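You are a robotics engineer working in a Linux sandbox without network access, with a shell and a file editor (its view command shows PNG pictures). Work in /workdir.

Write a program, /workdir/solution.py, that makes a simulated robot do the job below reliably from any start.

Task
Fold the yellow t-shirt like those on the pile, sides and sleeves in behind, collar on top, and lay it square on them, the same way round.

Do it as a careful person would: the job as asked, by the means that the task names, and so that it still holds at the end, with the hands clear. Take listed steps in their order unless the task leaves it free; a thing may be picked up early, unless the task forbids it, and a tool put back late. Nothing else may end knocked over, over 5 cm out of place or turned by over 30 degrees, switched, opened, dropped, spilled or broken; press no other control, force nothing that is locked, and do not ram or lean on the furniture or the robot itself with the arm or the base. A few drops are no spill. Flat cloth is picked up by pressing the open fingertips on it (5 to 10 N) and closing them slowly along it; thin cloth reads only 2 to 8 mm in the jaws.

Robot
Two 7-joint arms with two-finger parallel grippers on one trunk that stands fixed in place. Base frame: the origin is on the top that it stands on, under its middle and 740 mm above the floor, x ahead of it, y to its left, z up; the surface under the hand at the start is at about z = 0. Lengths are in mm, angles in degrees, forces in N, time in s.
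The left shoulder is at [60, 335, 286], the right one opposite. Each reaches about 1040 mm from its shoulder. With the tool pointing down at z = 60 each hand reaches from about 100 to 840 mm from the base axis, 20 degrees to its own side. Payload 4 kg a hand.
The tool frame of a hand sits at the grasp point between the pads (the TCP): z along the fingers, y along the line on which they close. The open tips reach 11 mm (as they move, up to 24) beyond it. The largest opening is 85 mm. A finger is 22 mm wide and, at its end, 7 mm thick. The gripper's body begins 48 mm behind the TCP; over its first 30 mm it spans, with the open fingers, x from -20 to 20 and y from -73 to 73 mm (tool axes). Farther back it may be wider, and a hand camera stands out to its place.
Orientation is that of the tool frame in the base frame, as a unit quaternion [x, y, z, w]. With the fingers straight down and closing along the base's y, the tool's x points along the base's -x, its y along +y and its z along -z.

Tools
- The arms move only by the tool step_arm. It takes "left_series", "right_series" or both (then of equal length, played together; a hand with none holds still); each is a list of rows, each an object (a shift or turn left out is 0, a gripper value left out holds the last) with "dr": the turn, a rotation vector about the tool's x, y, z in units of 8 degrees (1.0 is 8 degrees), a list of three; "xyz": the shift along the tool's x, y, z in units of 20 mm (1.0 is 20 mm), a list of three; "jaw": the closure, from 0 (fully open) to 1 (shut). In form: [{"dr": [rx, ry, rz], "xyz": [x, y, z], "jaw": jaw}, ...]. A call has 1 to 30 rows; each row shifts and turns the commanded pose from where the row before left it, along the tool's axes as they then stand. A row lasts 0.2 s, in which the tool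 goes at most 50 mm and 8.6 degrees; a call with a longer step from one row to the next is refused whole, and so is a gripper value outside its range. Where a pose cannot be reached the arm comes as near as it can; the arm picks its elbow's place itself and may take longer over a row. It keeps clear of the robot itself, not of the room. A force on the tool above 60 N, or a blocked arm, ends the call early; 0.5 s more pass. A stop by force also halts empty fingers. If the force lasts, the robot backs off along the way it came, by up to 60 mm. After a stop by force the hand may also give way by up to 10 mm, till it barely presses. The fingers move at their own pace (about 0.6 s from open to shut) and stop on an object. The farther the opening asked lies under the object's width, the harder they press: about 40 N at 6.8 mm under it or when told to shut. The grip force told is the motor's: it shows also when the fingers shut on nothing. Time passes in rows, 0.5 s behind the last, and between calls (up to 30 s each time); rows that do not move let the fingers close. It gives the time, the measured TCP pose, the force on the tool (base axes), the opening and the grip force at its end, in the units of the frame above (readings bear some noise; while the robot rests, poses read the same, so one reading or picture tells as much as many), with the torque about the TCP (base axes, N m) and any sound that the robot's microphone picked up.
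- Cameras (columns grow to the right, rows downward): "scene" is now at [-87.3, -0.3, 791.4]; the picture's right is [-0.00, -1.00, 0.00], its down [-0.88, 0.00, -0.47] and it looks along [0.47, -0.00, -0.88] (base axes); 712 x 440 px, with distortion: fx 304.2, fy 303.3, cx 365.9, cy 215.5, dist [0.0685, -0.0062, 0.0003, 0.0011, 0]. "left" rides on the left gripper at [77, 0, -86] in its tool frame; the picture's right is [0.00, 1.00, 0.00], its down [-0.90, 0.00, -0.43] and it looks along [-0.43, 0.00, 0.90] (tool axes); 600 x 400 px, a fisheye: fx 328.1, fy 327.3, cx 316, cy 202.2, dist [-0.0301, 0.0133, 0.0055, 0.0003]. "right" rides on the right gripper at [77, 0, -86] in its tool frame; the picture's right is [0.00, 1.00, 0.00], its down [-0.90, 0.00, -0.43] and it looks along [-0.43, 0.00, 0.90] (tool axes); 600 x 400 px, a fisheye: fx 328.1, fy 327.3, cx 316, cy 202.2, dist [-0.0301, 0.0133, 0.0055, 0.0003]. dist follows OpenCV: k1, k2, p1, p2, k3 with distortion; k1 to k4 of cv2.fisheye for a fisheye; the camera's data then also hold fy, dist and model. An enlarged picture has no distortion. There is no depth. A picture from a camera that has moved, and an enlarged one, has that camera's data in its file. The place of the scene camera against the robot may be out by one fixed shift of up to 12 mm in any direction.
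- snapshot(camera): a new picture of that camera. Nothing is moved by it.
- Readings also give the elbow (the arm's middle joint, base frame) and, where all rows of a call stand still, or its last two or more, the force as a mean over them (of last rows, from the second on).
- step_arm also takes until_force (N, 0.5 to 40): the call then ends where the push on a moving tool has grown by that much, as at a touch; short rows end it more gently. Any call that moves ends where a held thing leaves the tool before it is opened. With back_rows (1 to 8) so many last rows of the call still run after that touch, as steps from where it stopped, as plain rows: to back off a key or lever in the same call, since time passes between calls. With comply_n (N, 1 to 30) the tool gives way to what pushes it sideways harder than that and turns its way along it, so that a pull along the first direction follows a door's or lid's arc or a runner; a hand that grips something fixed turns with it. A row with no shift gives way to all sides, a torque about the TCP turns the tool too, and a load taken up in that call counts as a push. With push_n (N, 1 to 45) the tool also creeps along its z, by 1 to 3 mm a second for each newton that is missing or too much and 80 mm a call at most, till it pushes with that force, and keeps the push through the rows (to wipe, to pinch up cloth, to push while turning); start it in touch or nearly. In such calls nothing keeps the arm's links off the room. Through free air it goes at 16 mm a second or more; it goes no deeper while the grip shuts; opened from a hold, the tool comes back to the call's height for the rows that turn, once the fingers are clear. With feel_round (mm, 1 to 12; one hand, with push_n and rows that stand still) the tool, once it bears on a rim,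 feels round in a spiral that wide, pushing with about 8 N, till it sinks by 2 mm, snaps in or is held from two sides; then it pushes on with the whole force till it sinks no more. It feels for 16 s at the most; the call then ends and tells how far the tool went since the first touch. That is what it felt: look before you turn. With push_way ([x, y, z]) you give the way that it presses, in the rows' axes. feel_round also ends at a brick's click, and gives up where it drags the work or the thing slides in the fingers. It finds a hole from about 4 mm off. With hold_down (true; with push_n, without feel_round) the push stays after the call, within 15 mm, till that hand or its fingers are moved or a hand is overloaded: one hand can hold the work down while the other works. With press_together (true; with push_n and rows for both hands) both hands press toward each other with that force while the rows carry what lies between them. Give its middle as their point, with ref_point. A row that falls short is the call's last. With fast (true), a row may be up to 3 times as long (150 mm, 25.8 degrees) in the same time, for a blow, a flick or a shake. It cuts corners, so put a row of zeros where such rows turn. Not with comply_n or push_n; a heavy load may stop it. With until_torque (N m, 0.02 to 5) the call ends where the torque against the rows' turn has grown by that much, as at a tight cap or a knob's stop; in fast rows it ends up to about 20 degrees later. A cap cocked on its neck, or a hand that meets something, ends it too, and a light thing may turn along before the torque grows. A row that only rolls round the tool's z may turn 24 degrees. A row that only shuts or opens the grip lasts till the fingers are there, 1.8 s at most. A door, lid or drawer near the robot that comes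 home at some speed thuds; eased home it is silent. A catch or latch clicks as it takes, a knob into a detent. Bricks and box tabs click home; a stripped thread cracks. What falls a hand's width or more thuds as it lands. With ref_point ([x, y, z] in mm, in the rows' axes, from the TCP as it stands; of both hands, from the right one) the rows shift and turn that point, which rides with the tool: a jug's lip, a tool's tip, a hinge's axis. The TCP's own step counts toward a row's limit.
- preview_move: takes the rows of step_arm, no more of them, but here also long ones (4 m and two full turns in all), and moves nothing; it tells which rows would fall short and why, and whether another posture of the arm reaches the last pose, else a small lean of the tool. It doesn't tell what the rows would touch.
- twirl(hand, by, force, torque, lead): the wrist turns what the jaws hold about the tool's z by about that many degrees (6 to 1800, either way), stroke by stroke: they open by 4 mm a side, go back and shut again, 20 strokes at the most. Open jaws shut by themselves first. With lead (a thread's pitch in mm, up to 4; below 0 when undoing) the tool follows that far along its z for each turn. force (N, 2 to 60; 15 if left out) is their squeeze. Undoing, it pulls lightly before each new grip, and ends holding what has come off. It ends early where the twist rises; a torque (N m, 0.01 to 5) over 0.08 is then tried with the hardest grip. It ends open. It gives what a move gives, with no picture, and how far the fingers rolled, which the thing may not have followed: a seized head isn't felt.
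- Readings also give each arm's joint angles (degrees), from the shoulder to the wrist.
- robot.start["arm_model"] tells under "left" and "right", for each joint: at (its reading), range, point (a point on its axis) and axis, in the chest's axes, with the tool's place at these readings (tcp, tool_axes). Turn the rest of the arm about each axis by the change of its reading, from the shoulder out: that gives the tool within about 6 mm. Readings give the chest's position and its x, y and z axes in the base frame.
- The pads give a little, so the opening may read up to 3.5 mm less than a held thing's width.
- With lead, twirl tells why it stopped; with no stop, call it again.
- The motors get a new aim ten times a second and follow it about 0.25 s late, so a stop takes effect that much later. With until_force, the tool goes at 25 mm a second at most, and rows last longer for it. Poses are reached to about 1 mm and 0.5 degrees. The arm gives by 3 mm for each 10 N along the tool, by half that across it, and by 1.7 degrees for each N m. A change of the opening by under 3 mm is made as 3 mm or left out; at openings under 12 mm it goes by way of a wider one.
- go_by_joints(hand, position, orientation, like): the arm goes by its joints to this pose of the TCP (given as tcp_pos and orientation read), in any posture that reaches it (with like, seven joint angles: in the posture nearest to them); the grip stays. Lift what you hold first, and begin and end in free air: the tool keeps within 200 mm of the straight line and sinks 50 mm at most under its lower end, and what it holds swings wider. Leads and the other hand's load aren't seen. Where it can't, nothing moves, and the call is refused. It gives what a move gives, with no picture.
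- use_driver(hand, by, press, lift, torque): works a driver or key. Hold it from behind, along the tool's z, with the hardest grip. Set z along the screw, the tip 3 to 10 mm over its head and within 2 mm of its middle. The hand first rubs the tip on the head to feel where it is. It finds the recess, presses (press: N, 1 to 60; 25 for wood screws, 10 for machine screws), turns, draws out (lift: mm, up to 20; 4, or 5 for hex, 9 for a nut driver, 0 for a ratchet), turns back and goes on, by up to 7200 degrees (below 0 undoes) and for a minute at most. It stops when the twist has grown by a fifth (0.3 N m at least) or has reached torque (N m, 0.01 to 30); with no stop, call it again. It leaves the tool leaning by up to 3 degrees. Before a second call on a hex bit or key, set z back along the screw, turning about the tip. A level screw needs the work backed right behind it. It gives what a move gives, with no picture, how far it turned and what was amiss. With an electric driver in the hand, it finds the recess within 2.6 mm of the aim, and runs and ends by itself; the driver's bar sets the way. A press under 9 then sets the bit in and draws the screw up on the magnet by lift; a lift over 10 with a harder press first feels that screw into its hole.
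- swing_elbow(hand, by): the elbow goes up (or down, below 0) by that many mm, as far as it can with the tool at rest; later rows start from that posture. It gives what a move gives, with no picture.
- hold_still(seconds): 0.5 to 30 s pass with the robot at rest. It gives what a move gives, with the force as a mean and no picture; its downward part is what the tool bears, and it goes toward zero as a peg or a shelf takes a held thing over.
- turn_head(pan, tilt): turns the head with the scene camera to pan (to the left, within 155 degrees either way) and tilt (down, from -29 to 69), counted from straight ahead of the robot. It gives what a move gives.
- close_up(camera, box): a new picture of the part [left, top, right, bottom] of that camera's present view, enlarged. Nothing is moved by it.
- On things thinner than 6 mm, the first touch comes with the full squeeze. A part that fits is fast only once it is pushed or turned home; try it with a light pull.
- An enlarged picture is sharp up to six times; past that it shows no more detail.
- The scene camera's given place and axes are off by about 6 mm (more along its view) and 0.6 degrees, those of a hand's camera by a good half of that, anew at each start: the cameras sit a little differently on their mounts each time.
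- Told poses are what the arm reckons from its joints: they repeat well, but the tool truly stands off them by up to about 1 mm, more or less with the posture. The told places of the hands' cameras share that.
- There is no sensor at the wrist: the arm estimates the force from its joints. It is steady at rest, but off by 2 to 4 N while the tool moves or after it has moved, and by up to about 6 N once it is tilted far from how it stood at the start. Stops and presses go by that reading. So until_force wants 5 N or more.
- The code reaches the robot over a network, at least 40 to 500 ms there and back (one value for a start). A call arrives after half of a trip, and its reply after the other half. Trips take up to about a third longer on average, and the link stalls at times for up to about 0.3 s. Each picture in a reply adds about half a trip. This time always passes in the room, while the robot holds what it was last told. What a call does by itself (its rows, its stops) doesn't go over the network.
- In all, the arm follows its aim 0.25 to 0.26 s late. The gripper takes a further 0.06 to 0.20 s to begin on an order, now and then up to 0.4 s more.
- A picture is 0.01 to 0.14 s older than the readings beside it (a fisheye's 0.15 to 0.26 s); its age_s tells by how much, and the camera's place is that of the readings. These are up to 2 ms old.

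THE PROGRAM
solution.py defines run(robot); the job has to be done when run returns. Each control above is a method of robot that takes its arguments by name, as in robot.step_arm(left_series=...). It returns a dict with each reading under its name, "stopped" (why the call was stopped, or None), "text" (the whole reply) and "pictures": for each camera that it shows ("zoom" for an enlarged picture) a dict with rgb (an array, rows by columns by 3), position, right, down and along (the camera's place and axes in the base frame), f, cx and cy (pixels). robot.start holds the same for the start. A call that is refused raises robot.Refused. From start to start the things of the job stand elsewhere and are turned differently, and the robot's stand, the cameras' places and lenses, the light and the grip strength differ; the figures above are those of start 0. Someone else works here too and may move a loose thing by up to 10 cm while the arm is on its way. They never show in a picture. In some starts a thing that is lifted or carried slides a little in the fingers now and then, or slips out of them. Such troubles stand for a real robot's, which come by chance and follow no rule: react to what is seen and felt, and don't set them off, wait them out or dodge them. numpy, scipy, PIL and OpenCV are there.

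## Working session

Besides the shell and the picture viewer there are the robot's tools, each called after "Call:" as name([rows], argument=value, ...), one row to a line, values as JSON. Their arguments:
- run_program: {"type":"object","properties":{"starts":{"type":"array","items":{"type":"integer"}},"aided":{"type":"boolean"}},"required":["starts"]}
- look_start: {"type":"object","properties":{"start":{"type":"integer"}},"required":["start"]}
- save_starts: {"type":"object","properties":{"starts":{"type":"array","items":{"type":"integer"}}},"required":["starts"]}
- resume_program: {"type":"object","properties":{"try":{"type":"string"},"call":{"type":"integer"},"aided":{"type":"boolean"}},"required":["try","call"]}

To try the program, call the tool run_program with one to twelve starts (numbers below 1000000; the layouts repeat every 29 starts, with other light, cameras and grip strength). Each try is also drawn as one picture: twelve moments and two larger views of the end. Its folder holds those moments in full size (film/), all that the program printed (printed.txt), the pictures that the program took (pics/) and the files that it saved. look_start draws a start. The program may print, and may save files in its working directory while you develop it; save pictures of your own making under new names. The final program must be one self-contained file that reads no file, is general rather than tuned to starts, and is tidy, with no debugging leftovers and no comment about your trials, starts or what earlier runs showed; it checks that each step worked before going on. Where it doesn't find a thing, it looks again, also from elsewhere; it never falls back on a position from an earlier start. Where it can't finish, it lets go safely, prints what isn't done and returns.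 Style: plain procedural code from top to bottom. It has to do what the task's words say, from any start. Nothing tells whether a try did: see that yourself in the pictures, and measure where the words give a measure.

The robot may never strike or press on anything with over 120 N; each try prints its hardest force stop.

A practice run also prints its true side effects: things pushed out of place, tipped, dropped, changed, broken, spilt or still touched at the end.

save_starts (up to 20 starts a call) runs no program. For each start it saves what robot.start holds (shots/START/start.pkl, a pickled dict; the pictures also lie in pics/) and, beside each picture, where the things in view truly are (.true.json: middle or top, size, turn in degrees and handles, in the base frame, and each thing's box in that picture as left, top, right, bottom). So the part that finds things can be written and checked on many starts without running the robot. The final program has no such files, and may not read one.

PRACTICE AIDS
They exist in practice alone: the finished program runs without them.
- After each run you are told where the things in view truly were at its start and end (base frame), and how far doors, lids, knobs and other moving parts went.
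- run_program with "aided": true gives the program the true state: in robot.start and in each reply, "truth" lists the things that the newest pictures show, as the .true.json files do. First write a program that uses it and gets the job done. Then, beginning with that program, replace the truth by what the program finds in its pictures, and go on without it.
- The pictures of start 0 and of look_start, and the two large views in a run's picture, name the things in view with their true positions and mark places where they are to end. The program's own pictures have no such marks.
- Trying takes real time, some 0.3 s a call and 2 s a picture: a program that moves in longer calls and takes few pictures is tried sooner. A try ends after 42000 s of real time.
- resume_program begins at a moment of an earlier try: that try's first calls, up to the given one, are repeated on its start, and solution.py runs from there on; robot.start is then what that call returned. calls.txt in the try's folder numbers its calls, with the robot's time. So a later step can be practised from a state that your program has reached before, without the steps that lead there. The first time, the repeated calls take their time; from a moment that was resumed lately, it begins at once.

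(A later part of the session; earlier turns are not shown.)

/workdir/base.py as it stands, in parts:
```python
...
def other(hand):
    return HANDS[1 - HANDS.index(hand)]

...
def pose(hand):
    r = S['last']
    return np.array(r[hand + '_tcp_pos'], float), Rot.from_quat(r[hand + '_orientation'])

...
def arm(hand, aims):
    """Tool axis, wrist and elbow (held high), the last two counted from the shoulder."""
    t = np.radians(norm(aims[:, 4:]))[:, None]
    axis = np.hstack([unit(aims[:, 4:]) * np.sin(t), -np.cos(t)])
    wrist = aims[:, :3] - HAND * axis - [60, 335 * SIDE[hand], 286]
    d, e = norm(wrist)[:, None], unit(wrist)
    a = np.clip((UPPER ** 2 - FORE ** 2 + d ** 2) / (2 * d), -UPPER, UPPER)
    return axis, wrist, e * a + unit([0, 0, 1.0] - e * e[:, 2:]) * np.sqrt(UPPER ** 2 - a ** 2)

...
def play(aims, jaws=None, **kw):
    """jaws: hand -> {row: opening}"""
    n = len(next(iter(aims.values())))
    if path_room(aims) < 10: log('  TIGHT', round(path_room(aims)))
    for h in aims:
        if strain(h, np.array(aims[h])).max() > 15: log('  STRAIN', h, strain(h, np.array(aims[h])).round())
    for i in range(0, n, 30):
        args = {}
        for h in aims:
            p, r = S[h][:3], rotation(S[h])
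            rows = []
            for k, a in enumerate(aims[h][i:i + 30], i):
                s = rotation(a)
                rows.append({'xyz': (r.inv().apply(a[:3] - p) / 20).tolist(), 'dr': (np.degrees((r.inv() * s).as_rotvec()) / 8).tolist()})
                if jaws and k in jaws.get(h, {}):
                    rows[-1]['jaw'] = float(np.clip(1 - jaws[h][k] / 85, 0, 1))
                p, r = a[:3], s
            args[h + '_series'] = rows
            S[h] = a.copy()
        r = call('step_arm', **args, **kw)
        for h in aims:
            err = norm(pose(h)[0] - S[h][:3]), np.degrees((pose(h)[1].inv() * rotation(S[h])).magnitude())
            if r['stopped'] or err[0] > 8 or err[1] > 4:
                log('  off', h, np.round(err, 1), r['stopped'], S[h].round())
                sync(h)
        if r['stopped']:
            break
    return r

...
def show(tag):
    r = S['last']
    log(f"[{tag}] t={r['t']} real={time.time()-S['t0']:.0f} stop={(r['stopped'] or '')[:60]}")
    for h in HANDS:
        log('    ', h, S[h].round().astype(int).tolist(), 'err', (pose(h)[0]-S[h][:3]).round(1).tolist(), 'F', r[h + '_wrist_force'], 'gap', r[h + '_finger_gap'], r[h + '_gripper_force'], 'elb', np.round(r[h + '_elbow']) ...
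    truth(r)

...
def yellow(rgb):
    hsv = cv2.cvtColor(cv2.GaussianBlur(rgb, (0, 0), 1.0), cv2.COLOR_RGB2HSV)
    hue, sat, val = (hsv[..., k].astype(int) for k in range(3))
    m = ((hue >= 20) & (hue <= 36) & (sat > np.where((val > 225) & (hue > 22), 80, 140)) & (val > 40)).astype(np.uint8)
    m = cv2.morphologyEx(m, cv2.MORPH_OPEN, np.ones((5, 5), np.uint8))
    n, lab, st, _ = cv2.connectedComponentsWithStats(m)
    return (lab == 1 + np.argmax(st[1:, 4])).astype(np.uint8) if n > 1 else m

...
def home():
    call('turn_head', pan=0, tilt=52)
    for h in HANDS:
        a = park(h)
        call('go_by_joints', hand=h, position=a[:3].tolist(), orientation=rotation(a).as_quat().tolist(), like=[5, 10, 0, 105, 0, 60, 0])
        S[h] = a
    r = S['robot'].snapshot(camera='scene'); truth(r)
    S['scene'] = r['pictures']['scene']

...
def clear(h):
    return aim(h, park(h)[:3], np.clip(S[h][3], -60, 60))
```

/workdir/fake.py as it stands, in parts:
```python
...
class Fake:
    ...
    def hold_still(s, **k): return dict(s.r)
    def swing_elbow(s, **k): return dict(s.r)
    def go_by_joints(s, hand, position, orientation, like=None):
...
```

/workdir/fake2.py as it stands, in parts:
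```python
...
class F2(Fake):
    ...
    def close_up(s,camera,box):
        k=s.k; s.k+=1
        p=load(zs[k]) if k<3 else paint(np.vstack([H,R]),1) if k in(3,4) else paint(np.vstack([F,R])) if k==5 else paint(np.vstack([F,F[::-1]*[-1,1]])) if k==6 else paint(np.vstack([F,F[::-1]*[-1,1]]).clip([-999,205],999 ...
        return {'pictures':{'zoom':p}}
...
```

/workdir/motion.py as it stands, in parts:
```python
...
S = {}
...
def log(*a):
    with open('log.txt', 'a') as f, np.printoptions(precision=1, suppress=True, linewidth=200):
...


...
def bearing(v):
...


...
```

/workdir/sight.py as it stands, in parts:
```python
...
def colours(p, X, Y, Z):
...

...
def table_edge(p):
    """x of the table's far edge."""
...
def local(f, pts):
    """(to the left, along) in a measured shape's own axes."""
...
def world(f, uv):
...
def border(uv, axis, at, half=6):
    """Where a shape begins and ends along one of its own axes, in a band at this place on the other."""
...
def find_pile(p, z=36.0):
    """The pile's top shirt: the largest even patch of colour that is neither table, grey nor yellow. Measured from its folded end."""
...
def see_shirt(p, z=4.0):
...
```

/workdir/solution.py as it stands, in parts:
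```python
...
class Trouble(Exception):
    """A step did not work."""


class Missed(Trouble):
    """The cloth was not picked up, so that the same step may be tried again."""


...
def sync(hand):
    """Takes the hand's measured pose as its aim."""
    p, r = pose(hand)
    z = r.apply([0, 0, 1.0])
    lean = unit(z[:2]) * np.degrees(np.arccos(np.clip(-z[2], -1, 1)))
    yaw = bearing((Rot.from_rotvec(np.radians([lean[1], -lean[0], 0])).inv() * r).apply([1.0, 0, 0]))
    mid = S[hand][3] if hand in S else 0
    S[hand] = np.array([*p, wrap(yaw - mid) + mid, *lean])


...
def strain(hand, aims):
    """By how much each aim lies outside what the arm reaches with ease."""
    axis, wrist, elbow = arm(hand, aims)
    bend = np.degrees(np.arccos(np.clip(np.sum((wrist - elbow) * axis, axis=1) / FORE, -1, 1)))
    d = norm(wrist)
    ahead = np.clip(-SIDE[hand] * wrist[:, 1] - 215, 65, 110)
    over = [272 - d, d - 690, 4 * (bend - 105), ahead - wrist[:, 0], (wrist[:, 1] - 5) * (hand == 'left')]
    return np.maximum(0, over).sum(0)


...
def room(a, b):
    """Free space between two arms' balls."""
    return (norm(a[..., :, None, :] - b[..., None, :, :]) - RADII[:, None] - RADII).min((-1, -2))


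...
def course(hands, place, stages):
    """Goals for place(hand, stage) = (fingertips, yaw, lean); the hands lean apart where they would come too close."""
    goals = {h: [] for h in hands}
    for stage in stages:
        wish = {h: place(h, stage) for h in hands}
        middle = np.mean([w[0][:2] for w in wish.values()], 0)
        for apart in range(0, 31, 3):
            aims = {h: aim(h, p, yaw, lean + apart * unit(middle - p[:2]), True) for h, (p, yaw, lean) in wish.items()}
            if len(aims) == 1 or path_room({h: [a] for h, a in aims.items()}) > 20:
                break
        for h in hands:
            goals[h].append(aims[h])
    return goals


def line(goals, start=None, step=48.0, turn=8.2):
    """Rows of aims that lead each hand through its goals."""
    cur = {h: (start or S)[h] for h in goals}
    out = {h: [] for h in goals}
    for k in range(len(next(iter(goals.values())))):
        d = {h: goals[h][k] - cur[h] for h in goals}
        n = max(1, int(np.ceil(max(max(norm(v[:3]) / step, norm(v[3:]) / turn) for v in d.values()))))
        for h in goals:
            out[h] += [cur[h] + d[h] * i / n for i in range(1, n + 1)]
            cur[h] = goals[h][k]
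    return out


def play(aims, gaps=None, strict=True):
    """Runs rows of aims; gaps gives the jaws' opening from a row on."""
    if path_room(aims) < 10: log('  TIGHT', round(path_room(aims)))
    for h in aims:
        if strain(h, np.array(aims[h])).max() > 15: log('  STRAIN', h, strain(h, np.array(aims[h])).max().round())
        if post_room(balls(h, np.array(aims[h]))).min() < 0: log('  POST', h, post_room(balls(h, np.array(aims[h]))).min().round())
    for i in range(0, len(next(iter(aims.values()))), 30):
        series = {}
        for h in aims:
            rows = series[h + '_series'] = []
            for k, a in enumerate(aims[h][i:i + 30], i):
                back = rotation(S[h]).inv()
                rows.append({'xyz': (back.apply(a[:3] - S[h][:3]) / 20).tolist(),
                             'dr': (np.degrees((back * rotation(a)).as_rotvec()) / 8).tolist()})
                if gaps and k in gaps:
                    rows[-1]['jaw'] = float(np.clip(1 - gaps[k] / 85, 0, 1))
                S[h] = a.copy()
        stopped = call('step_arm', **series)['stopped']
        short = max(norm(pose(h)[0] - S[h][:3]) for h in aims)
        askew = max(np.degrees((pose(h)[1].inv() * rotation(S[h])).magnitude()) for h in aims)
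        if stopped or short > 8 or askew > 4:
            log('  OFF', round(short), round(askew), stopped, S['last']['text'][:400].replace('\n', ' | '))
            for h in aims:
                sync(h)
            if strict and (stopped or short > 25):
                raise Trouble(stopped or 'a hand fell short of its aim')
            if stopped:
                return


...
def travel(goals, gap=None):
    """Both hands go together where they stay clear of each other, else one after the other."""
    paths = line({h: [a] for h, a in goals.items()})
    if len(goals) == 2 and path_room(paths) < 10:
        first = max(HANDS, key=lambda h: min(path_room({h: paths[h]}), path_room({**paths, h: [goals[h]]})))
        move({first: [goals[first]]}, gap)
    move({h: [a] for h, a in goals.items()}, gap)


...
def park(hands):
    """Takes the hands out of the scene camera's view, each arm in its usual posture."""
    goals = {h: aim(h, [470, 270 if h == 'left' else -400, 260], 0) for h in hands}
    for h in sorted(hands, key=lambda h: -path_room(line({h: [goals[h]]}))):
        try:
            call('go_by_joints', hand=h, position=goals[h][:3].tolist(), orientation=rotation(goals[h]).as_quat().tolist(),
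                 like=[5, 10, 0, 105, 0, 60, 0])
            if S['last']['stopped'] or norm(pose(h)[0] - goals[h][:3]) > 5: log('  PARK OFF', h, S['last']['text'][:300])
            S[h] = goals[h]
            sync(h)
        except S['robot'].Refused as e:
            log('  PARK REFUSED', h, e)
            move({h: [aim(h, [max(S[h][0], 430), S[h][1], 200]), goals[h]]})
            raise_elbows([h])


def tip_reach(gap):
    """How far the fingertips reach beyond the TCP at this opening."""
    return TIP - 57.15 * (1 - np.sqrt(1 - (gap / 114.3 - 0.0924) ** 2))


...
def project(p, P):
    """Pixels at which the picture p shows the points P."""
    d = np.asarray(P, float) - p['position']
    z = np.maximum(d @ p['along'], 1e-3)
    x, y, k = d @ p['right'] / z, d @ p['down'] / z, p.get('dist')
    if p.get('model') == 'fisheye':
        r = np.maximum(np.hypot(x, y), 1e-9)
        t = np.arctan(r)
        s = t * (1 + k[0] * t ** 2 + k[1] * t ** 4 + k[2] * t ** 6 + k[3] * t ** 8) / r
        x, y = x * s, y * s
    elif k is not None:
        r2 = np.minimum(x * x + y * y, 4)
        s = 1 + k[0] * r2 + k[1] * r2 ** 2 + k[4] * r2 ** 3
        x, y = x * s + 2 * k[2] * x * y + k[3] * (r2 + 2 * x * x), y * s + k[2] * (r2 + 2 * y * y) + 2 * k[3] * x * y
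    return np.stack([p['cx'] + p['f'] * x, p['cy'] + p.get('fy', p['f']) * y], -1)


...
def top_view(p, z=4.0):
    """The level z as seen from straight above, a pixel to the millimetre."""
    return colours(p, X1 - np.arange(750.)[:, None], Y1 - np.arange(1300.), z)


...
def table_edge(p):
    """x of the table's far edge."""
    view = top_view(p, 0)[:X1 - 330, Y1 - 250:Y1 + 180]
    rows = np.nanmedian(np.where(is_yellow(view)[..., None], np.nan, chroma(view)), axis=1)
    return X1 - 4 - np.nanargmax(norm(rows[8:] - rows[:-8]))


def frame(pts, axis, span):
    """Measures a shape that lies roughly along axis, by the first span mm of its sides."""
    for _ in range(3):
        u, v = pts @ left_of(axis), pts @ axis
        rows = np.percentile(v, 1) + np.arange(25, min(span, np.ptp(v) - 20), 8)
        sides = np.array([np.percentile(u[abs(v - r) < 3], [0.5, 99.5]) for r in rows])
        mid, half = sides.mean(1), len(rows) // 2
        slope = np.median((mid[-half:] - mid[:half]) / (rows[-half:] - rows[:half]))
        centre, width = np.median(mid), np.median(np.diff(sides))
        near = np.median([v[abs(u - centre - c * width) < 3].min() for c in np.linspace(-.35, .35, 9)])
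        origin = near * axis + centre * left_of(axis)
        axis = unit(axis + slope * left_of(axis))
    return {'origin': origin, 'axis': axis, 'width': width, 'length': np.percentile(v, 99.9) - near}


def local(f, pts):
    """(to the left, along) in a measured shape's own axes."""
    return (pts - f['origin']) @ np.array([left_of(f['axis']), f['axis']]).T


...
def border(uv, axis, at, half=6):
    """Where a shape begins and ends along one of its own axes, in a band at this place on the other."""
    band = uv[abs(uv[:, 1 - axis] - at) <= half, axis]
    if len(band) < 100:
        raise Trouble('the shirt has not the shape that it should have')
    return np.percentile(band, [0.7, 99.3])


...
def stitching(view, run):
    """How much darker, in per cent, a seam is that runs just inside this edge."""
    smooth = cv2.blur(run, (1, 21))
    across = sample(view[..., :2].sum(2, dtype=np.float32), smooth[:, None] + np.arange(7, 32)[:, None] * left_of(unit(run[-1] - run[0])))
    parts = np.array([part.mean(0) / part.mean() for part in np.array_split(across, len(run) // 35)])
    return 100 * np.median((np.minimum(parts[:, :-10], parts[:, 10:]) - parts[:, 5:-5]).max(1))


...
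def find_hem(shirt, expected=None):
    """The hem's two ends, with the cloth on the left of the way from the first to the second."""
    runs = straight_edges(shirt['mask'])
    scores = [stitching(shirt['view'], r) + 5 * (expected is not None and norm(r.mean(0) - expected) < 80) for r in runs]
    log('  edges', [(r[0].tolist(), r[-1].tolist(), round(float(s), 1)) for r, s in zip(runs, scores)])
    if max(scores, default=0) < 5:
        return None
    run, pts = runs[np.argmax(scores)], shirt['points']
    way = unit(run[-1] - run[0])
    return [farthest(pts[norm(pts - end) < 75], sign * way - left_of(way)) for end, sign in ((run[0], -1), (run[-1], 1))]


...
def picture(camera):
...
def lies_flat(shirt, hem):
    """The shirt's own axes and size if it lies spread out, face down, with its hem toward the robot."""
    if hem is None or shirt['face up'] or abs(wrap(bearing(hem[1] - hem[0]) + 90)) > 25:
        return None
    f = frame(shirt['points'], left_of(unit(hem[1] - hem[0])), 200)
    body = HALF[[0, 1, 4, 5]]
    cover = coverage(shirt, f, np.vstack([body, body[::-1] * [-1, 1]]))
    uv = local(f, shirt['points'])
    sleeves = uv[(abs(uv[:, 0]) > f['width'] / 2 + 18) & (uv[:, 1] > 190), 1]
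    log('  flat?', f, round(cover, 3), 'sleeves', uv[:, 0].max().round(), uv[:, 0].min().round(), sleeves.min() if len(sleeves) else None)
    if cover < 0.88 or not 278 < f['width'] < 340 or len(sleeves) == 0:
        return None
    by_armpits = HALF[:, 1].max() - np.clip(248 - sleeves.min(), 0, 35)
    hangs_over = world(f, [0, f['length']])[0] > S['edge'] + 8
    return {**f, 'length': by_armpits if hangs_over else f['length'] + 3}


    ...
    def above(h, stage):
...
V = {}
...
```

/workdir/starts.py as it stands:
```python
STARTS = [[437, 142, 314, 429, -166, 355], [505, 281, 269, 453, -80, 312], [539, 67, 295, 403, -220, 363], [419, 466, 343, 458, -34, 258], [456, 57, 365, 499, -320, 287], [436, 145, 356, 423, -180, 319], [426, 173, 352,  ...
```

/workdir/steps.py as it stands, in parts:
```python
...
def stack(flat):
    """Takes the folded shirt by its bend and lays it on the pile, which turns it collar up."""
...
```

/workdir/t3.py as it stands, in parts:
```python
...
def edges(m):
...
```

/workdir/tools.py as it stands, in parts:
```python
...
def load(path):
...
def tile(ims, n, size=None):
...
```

View /workdir/v/a.jpg

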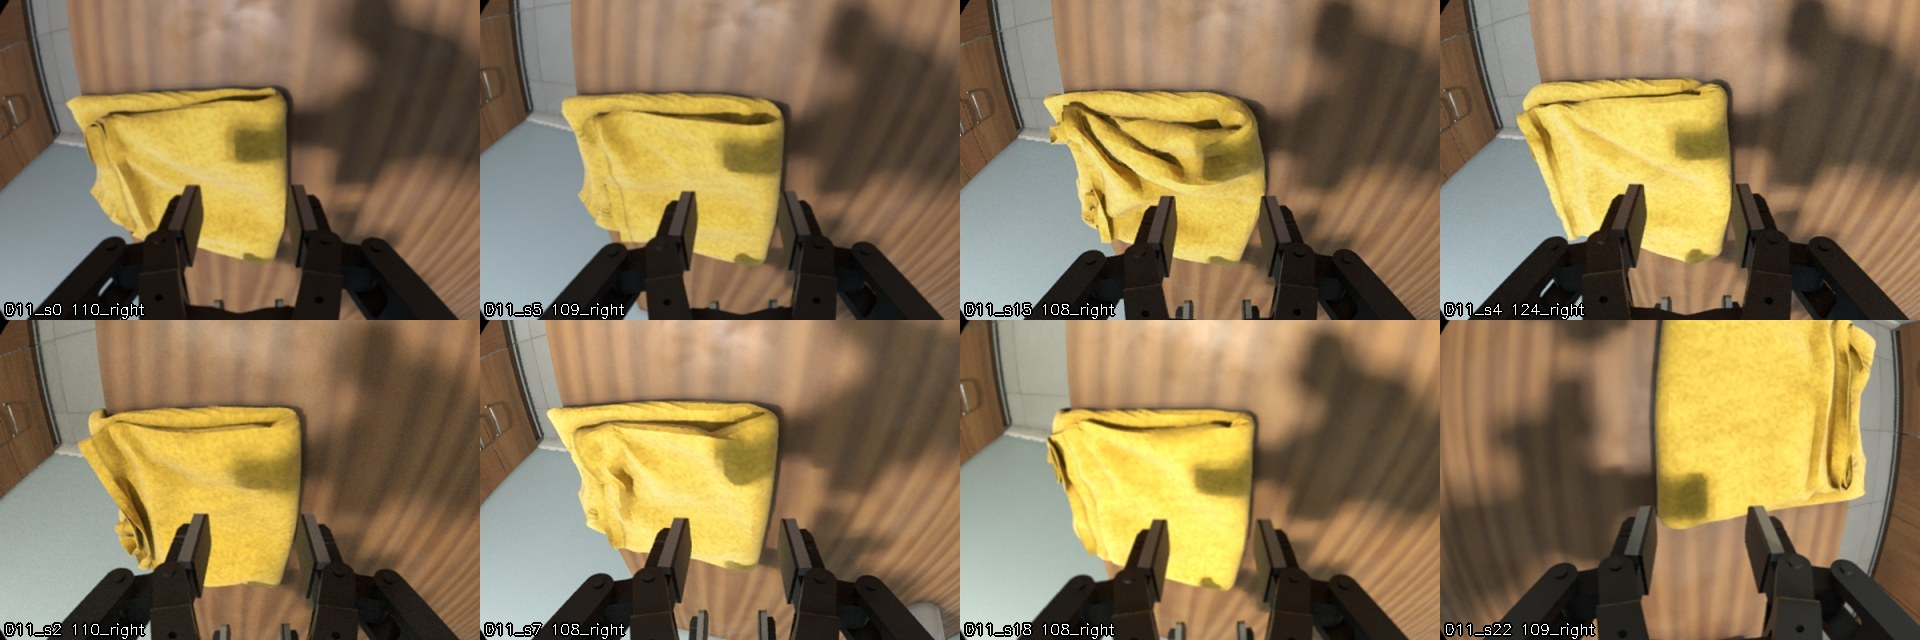

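```bash
cd /workdir && cat > t6.py <<'E'
import re,ast,sys
from tools import load,glob,tile
exec(open('motion.py').read()+open('sight.py').read())
ims=[]
for s in (0,1,2,4,5,7,9,15,18,22):
    d=f'runs/011_start{s}'; L=open(d+'/log.txt').read()
    fs=sorted(glob.glob(d+'/pics/*_scene.png'))
    p0=load(fs[1]); S.pop('wood',None); S['edge']=table_edge(p0); pile=find_pile(p0); pile2=find_pile(load(fs[-3]))
    p=load(fs[-1])
    out=[]
    for z in (48,60):
        uv=local(pile,see_shirt(p,z)['points'])
        out.append([border(uv,0,v).round().tolist() for v in (70,120,170)]+[round(np.percentile(uv[:,1],99.9))])
    T=[l for l in L.split('\n') if l.startswith('     T')]
    red=ast.literal_eval([l for l in T if 'red' in l][-1][20:]); y=ast.literal_eval([l for l in T if 'yellow' in l][-1][20:])
    C=np.array(y['corners'])[:,:2]-red['centre'][:2]; C=C[np.argsort(np.arctan2(C[:,1],C[:,0]))]
    print(s,out,'| true near L',C[3].round(),'R',C[0].round(), 'pile',round(pile['width']),round(pile['length']),(pile2['origin']-pile['origin']).round() if pile2 else None, round(bearing(-pile['axis']),1))
    g=np.stack(np.meshgrid(np.arange(-150,150.),np.arange(-60,290.)),-1); W=world(pile,g); ims.append(colours(p,W[...,0],W[...,1],55.)[...,::-1].copy())
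cv2.imwrite('v/a.jpg',tile(ims,5))
E
python t6.py; rm -f log.txt
```

```text
0 [[[-82.0, 93.0], [-75.0, 102.0], [-72.0, 101.0], 231], [[-88.0, 85.0], [-81.0, 93.0], [-77.0, 94.0], 236]] | true near L [-114.   65.] R [ -86. -104.] pile 178 215 [-0. -2.] 1.8
1 [[[-90.0, 94.0], [-85.0, 95.0], [-83.0, 90.0], 238], [[-95.0, 87.0], [-89.0, 88.0], [-86.0, 84.0], 242]] | true near L [-120.   76.] R [-105.  -89.] pile 180 213 [0. 2.] 1.2
2 [[[-80.0, 93.0], [-86.0, 103.0], [-86.0, 96.0], 222], [[-86.0, 82.0], [-92.0, 94.0], [-92.0, 89.0], 226]] | true near L [-100.   77.] R [ -83. -106.] pile 184 218 [ 1. -6.] 1.3
4 [[[-82.0, 74.0], [-78.0, 88.0], [-74.0, 84.0], 225], [[-88.0, 59.0], [-85.0, 79.0], [-80.0, 77.0], 229]] | true near L [-112.   70.] R [-91. -96.] pile 182 217 [ 2. -2.] 0.9
5 [[[-70.0, 100.0], [-66.0, 108.0], [-65.0, 104.0], 248], [[-77.0, 92.0], [-72.0, 100.0], [-71.0, 97.0], 252]] | true near L [-126.   56.] R [-101. -107.] pile 182 218 [-0. -1.] 2.1
7 [[[-74.0, 109.0], [-76.0, 106.0], [-79.0, 104.0], 249], [[-77.0, 103.0], [-79.0, 100.0], [-82.0, 98.0], 253]] | true near L [-121.   74.] R [-112.  -98.] pile 180 220 [-0.  1.] 1.5
9 [[[-94.0, 95.0], [-94.0, 96.0], [-100.0, 94.0], 242], [[-98.0, 88.0], [-97.0, 89.0], [-103.0, 88.0], 246]] | true near L [-110.   91.] R [-109.  -96.] pile 181 217 [-0. -0.] 1.2
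15 [[[-75.0, 103.0], [-73.0, 104.0], [-73.0, 99.0], 237], [[-80.0, 97.0], [-79.0, 95.0], [-78.0, 92.0], 241]] | true near L [-119.   64.] R [ -93. -109.] pile 182 216 [ 0. -1.] 2.0
18 [[[-82.0, 102.0], [-81.0, 103.0], [-78.0, 99.0], 240], [[-89.0, 92.0], [-86.0, 95.0], [-84.0, 91.0], 244]] | true near L [-123.   74.] R [-108.  -89.] pile 180 216 [ 1. -3.] 1.0
22 [[[-87.0, 98.0], [-95.0, 100.0], [-89.0, 98.0], 244], [[-95.0, 92.0], [-98.0, 93.0], [-92.0, 92.0], 249]] | true near L [-122.   82.] R [-105.  -95.] pile 178 217 [-1.  1.] 1.2
```

View /workdir/v/a.jpg

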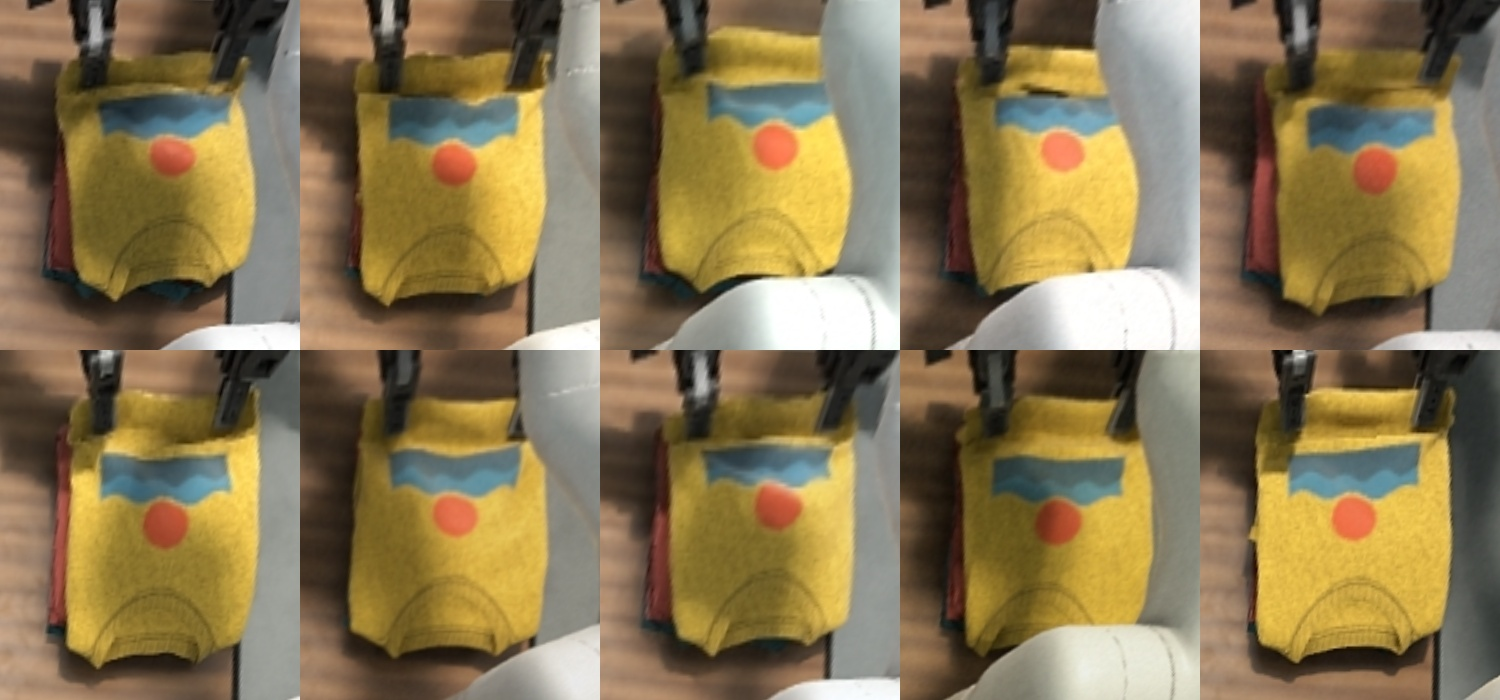

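```bash
cd /workdir && grep '     T' runs/011_start22/log.txt | tail -3; ls runs/011_start22/pics | tail -8; cat $(ls runs/011_start22/pics/*right*.json | tail -2) | head -c 2500; echo; cat shots/0/pics/*scene.true.json | head -c 2500
```

```text
     T yellow t-shi {'centre': [360.0, -284.0, 54.0], 'corners': [[461.0, -369.0, 66.0], [457.0, -189.0, 70.0], [223.0, -199.0, 39.0], [240.0, -376.0, 44.0]], 'top_z': 75.0, 'own_corners': [[295.0, -337.0, 49.0], [303.0, -247.0, 46.0], [284.0, -240.0, 43.0], [307.0, -344.0, 57.0]], 'lies_open': 0.31, 'neck': [224.0, -289.0, 35.0]}
     T folded red t {'centre': [345.0, -281.0, 31.0], 'yaw': 91.0, 'foot_top_z': [21.0, 42.0]}
     T folded teal  {'centre': [335.0, -285.0, 10.0], 'yaw': 89.0, 'foot_top_z': [-2.0, 22.0]}
116_right.json
116_right.png
118_scene.json
118_scene.png
123_zoom.json
123_zoom.png
125_right.json
125_right.png
{"position": [259.1, -291.9, 397.0], "right": [0.9266, 0.0889, -0.3652], "down": [0.1885, -0.9505, 0.2468], "along": [-0.3251, -0.2976, -0.8976], "f": 328.1, "cx": 316.0, "cy": 202.2, "fy": 327.3, "dist": [-0.0301, 0.0133, 0.0055, 0.0003], "model": "fisheye", "age_s": 0.221}{"position": [431.4, -283.9, 456.0], "right": [-0.0048, -1.0, 0.0045], "down": [-0.902, 0.0063, 0.4316], "along": [-0.4316, -0.002, -0.902], "f": 328.1, "cx": 316.0, "cy": 202.2, "fy": 327.3, "dist": [-0.0301, 0.0133, 0.0055, 0.0003], "model": "fisheye", "age_s": 0.238}
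{"time_s": 0.0, "things": [{"name": "yellow t-shirt", "centre": [316.0, -20.0, 26.0], "corners": [[425.0, -63.0, 5.0], [384.0, 54.0, 31.0], [223.0, 77.0, 7.0], [275.0, -127.0, 8.0]], "top_z": 73.0, "own_corners": [[299.0, -13.0, 1.0], [329.0, -72.0, 1.0], [348.0, -110.0, 5.0], [255.0, 57.0, 1.0]], "lies_open": 0.24, "neck": [309.0, -135.0, 1.0], "box": [333, 185, 419, 251]}, {"name": "folded red t-shirt", "centre": [345.0, -381.0, 31.0], "size": [189.0, 229.0, 21.0], "yaw": 91.0, "tilt": 0, "foot_top_z": [21.0, 42.0], "box": [463, 174, 543, 244]}, {"name": "folded teal t-shirt", "centre": [335.0, -385.0, 10.0], "size": [189.0, 229.0, 21.0], "yaw": 89.0, "tilt": 0, "foot_top_z": [-2.0, 22.0], "box": [465, 191, 540, 248]}]}
```

```bash
cd /workdir && mkdir -p old011 && cp motion.py sight.py steps.py starts.py old011/ && cat > motion.py <<'E'
"""Folds the yellow t-shirt and lays it on the pile.

The shirt is spread out face down by holding it up by two corners, by better ones each time. Both sides are folded onto
its back and the hem onto the shoulders. Lifted by that bend and laid out on the pile, it comes to lie collar up.
Lengths are in mm and angles in degrees, in the robot's base frame.
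"""
import time  #D
import cv2
import numpy as np
from scipy.spatial.transform import Rotation as Rot

S = {}  # The robot, its last reply, each hand's aim and what has been seen so far.
HANDS = ('left', 'right')
SIDE = {'left': 1, 'right': -1}


class Trouble(Exception):
    """A step did not work."""


class Missed(Trouble):
    """The cloth was not picked up, so that the same step may be tried again."""


def log(*a):  #D
    with open('log.txt', 'a') as f, np.printoptions(precision=1, suppress=True, linewidth=200):  #D
        print(*a, file=f)  #D
def show(tag):  #D
    r = S['last']  #D
    log(f"[{tag}] t={r['t']} real={time.time()-S['t0']:.0f} stop={(r['stopped'] or '')[:60]}")  #D
    for h in HANDS:  #D
        log('    ', h, S[h].round().astype(int).tolist(), 'F', r[h + '_wrist_force'], 'gap', r[h + '_finger_gap'], 'elb', np.round(r[h + '_elbow']).astype(int).tolist(), 'J', np.round(r[h + '_joint angles']).astype(int).tolist())  #D
# ---------------------------------------------------------------- geometry

def norm(v):
    return np.linalg.norm(v, axis=-1)


def unit(v):
    v = np.asarray(v, float)
    return v / np.maximum(norm(v), 1e-9)[..., None]


def wrap(angle):
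    return (angle + 180) % 360 - 180


def bearing(v):
    return np.degrees(np.arctan2(v[1], v[0]))


def heading(angle):
    return np.stack([np.cos(np.radians(angle)), np.sin(np.radians(angle))], -1)


def left_of(v):
    return np.array([-v[1], v[0]])


# ---------------------------------------------------------------- the arms
# An aim is [x, y, z, yaw, lean_x, lean_y]: yaw is the bearing of the hand camera's side, the lean swings the tips that way.

UP = np.array([0, 0, 1, 0, 0, 0.0])
SHOULDER = {h: np.array([60, 335 * SIDE[h], 286.0]) for h in HANDS}
UPPER_ARM, FOREARM, HAND, TIP = 421.0, 314.0, 310.0, 24.0
# Balls (x, y, z, radius) in the tool's axes that enclose fingers, knuckles, palm, camera and wrist.
HAND_BALLS = np.array([[0, 18, 0, 22], [0, -18, 0, 22], [0, 46, -62, 24], [0, -46, -62, 24], [0, 0, -110, 45],
                       [68, 0, -90, 28], [0, 0, -170, 46], [0, 0, -240, 48], [0, 0, -HAND, 54.0]])
RADII = np.r_[HAND_BALLS[:, 3], [50] * 4]
# The robot's mast and arm bases: (x, y, radius).
POSTS = np.array([[0, 0, 55], [60, 335, 60], [60, -335, 60.0]])


def rotation(aims):
    a = np.radians(aims)
    zero = 0 * a[..., 0]
    lean = Rot.from_rotvec(np.stack([a[..., 5], -a[..., 4], zero], -1))
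    return lean * Rot.from_rotvec(np.stack([zero, zero, a[..., 3] + np.pi], -1)) * Rot.from_quat([0, 1, 0, 0])


def tool_axis(aims):
    tilt = np.radians(norm(aims[..., 4:]))[..., None]
    return np.concatenate([unit(aims[..., 4:]) * np.sin(tilt), -np.cos(tilt)], -1)


def tips(a):
    return a[:3] + TIP * tool_axis(a)


def tip_reach(gap):
    """How far the fingertips reach beyond the TCP at this opening."""
    return TIP - 57.15 * (1 - np.sqrt(1 - (gap / 114.3 - 0.0924) ** 2))


def arm(hand, aims):
    """Tool axis, wrist and elbow (held high), the last two counted from the shoulder."""
    axis = tool_axis(aims)
    wrist = aims[:, :3] - HAND * axis - SHOULDER[hand]
    d, way = norm(wrist)[:, None], unit(wrist)
    along = np.clip((UPPER_ARM ** 2 - FOREARM ** 2 + d ** 2) / (2 * d), -UPPER_ARM, UPPER_ARM)
    return axis, wrist, way * along + unit([0, 0, 1.0] - way * way[:, 2:]) * np.sqrt(UPPER_ARM ** 2 - along ** 2)


def strain(hand, aims):
    """By how much each aim lies outside what the arm reaches with ease."""
    axis, wrist, elbow = arm(hand, aims)
    bend = np.degrees(np.arccos(np.clip(np.sum((wrist - elbow) * axis, axis=1) / FOREARM, -1, 1)))
    d = norm(wrist)
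    ahead = np.clip(-SIDE[hand] * wrist[:, 1] - 215, 65, 110)
    over = [272 - d, d - 690, 4 * (bend - 105), ahead - wrist[:, 0], (wrist[:, 1] - 5) * (hand == 'left')]
    return np.maximum(0, over).sum(0)


def balls(hand, aims):
    """The middles of the balls that enclose hand and forearm at each aim."""
    c = aims[:, None, :3] + HAND_BALLS[:, :3] @ rotation(aims).as_matrix().transpose(0, 2, 1)
    _, wrist, elbow = arm(hand, aims)
    return np.concatenate([c, c[:, -1:] + (elbow - wrist)[:, None] * np.linspace(.25, 1, 4)[:, None]], 1)


def room(a, b):
    """Free space between two arms' balls."""
    return (norm(a[..., :, None, :] - b[..., None, :, :]) - RADII[:, None] - RADII).min((-1, -2))


def post_room(c):
    """Free space between a hand's balls and the robot's mast and arm bases."""
    return (norm(c[:, :9, None, :2] - POSTS[:, :2]) - RADII[:9, None] - POSTS[:, 2]).min((1, 2))


def path_room(paths):
    """The least free space between the arms along these rows of aims."""
    return room(*(balls(h, np.array(paths.get(h, [S[h]]))) for h in HANDS)).min()


def aim(hand, point, yaw, lean=(0, 0)):
    """The aim with the fingertips at this point that leans as nearly as asked as the arm's reach allows."""
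    g = np.arange(-70, 71, 2.0)
    extra = np.stack(np.meshgrid(g, g), -1).reshape(-1, 2)
    aims = np.tile(np.array([*point, yaw, *lean], float), (len(extra), 1))
    aims[:, 4:] += extra
    aims[:, :3] -= TIP * tool_axis(aims)
    return aims[np.argmin(norm(extra) + 2 * strain(hand, aims))]


def course(hands, place, stages):
    """Goals for place(hand, stage) = (fingertips, yaw, lean); the hands lean apart where they would come too close."""
    goals = {h: [] for h in hands}
    for stage in stages:
        wish = {h: place(h, stage) for h in hands}
        middle = np.mean([w[0][:2] for w in wish.values()], 0)
        for apart in range(0, 31, 3):
            aims = {h: aim(h, p, yaw, lean + apart * unit(middle - p[:2])) for h, (p, yaw, lean) in wish.items()}
            if len(aims) == 1 or path_room({h: [a] for h, a in aims.items()}) > 20:
                break
        for h in hands:
            goals[h].append(aims[h])
    return goals


def line(goals, step=48.0, turn=8.2):
    """Rows of aims that lead each hand through its goals."""
    rows = {h: [S[h]] for h in goals}
    for stage in zip(*goals.values()):
        ways = {h: goal - rows[h][-1] for h, goal in zip(goals, stage)}
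        n = max(1, int(np.ceil(max(max(norm(w[:3]) / step, norm(w[3:]) / turn) for w in ways.values()))))
        for h, way in ways.items():
            rows[h] += [rows[h][-1] + way * i / n for i in range(1, n + 1)]
    return {h: r[1:] for h, r in rows.items()}


def plan_pinch(grips, slack):
    """For grips[hand] = (spot, bearing across the jaws' line, turn that follows): the hands' aims and how awkward they are."""
    options = []
    for h in HANDS:
        spot, across, then = grips[h]
        grid = np.meshgrid(np.arange(-3, 4), np.linspace(-slack, slack, 9), np.arange(-45, 46, 5.0))
        half_turns, off, lean = (g.ravel() for g in grid)
        yaw, middle = across + 180 * half_turns + off, -40 * SIDE[h]
        aims = np.column_stack([np.tile([*spot, 25], (len(yaw), 1)), yaw, heading(across + off) * lean[:, None]])
        cost = abs(off) + 0.5 * abs(lean) + 0.025 * lean ** 2 + 0.12 * abs(yaw - S[h][3])
        cost += 2 * strain(h, aims) + 2 * strain(h, aims + 80 * UP)
        cost += 3 * np.maximum(0, np.maximum(abs(yaw - middle), abs(yaw + then - middle)) - 135)
        cost += 0.25 * np.maximum(0, SIDE[h] * (yaw + then)) + 4 * np.maximum(0, 10 - post_room(balls(h, aims)))
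        best = np.argsort(cost)[:250]
        options.append((aims[best], cost[best]))
    (left, left_cost), (right, right_cost) = options
    crowding = np.maximum(0, 25 - room(balls('left', left)[:, None], balls('right', right)[None]))
    cost = left_cost[:, None] + right_cost + 6 * crowding
    i, j = np.unravel_index(np.argmin(cost), cost.shape)
    return {'left': left[i], 'right': right[j]}, cost[i, j]


def call(name, **arguments):
    try:
        S['last'] = getattr(S['robot'], name)(**arguments)
    except S['robot'].Refused as refusal:
        raise Trouble(f'{name} was refused: {refusal}')
    return S['last']


def pose(hand):
    return np.array(S['last'][hand + '_tcp_pos'], float), Rot.from_quat(S['last'][hand + '_orientation'])


def holds(hand):
    return 1.0 < S['last'][hand + '_finger_gap'] < 25


def sync(hand):
    """Takes the hand's measured pose as its aim."""
    p, r = pose(hand)
    z = r.apply([0, 0, 1.0])
    lean = unit(z[:2]) * np.degrees(np.arccos(np.clip(-z[2], -1, 1)))
    yaw = bearing((Rot.from_rotvec(np.radians([lean[1], -lean[0], 0])).inv() * r).apply([1.0, 0, 0]))
    was = S[hand][3] if hand in S else 0
    S[hand] = np.array([*p, wrap(yaw - was) + was, *lean])


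def play(paths, gaps, strict=True):
    """Runs rows of aims; gaps gives the jaws' opening from a row on."""
    if path_room(paths) < 10: log('  TIGHT', round(path_room(paths)))  #D
    for h in paths:  #D
        if strain(h, np.array(paths[h])).max() > 15: log('  STRAIN', h, strain(h, np.array(paths[h])).max().round())  #D
        if post_room(balls(h, np.array(paths[h]))).min() < 0: log('  POST', h, post_room(balls(h, np.array(paths[h]))).min().round())  #D
    for first in range(0, len(next(iter(paths.values()))), 30):
        series = {}
        for h in paths:
            rows = series[h + '_series'] = []
            for k, a in enumerate(paths[h][first:first + 30], first):
                back = rotation(S[h]).inv()
                rows.append({'xyz': (back.apply(a[:3] - S[h][:3]) / 20).tolist(),
                             'dr': (np.degrees((back * rotation(a)).as_rotvec()) / 8).tolist()})
                if k in gaps:
                    rows[-1]['jaw'] = float(np.clip(1 - gaps[k] / 85, 0, 1))
                S[h] = a.copy()
        stopped = call('step_arm', **series)['stopped']
        short = max(norm(pose(h)[0] - S[h][:3]) for h in paths)
        askew = max(np.degrees((pose(h)[1].inv() * rotation(S[h])).magnitude()) for h in paths)
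        if stopped or short > 8 or askew > 4:
            log('  OFF', round(short), round(askew), stopped, S['last']['text'][:400].replace('\n', ' | '))  #D
            for h in paths:
                sync(h)
            if strict and (stopped or short > 25):
                raise Trouble(stopped or 'a hand fell short of its aim')
            if stopped:
                return


def move(goals, gap=None, step=48.0, strict=True):
    play(line(goals, step), {} if gap is None else {0: gap}, strict)


def travel(goals, gap):
    """Both hands go together where they stay clear of each other, else one after the other."""
    paths = line({h: [a] for h, a in goals.items()})
    if path_room(paths) < 10:
        first = max(HANDS, key=lambda h: min(path_room({h: paths[h]}), path_room({**paths, h: [goals[h]]})))
        move({first: [goals[first]]}, gap)
    move({h: [a] for h, a in goals.items()}, gap)


def raise_elbow(hand):
    low = arm(hand, S[hand][None])[2][0, 2] + SHOULDER[hand][2] - S['last'][hand + '_elbow'][2]
    if low > 18:
        log('  elbow', hand, S['last'][hand + '_elbow'], round(low))  #D
        try:
            call('swing_elbow', hand=hand, by=float(low))
        except Trouble:
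            sync(hand)


def park(hands):
    """Takes the empty hands out of the scene camera's view, the freer one first, each arm in its usual posture."""
    goals = {h: aim(h, [470, 270 if h == 'left' else -400, 236], 0) for h in hands}
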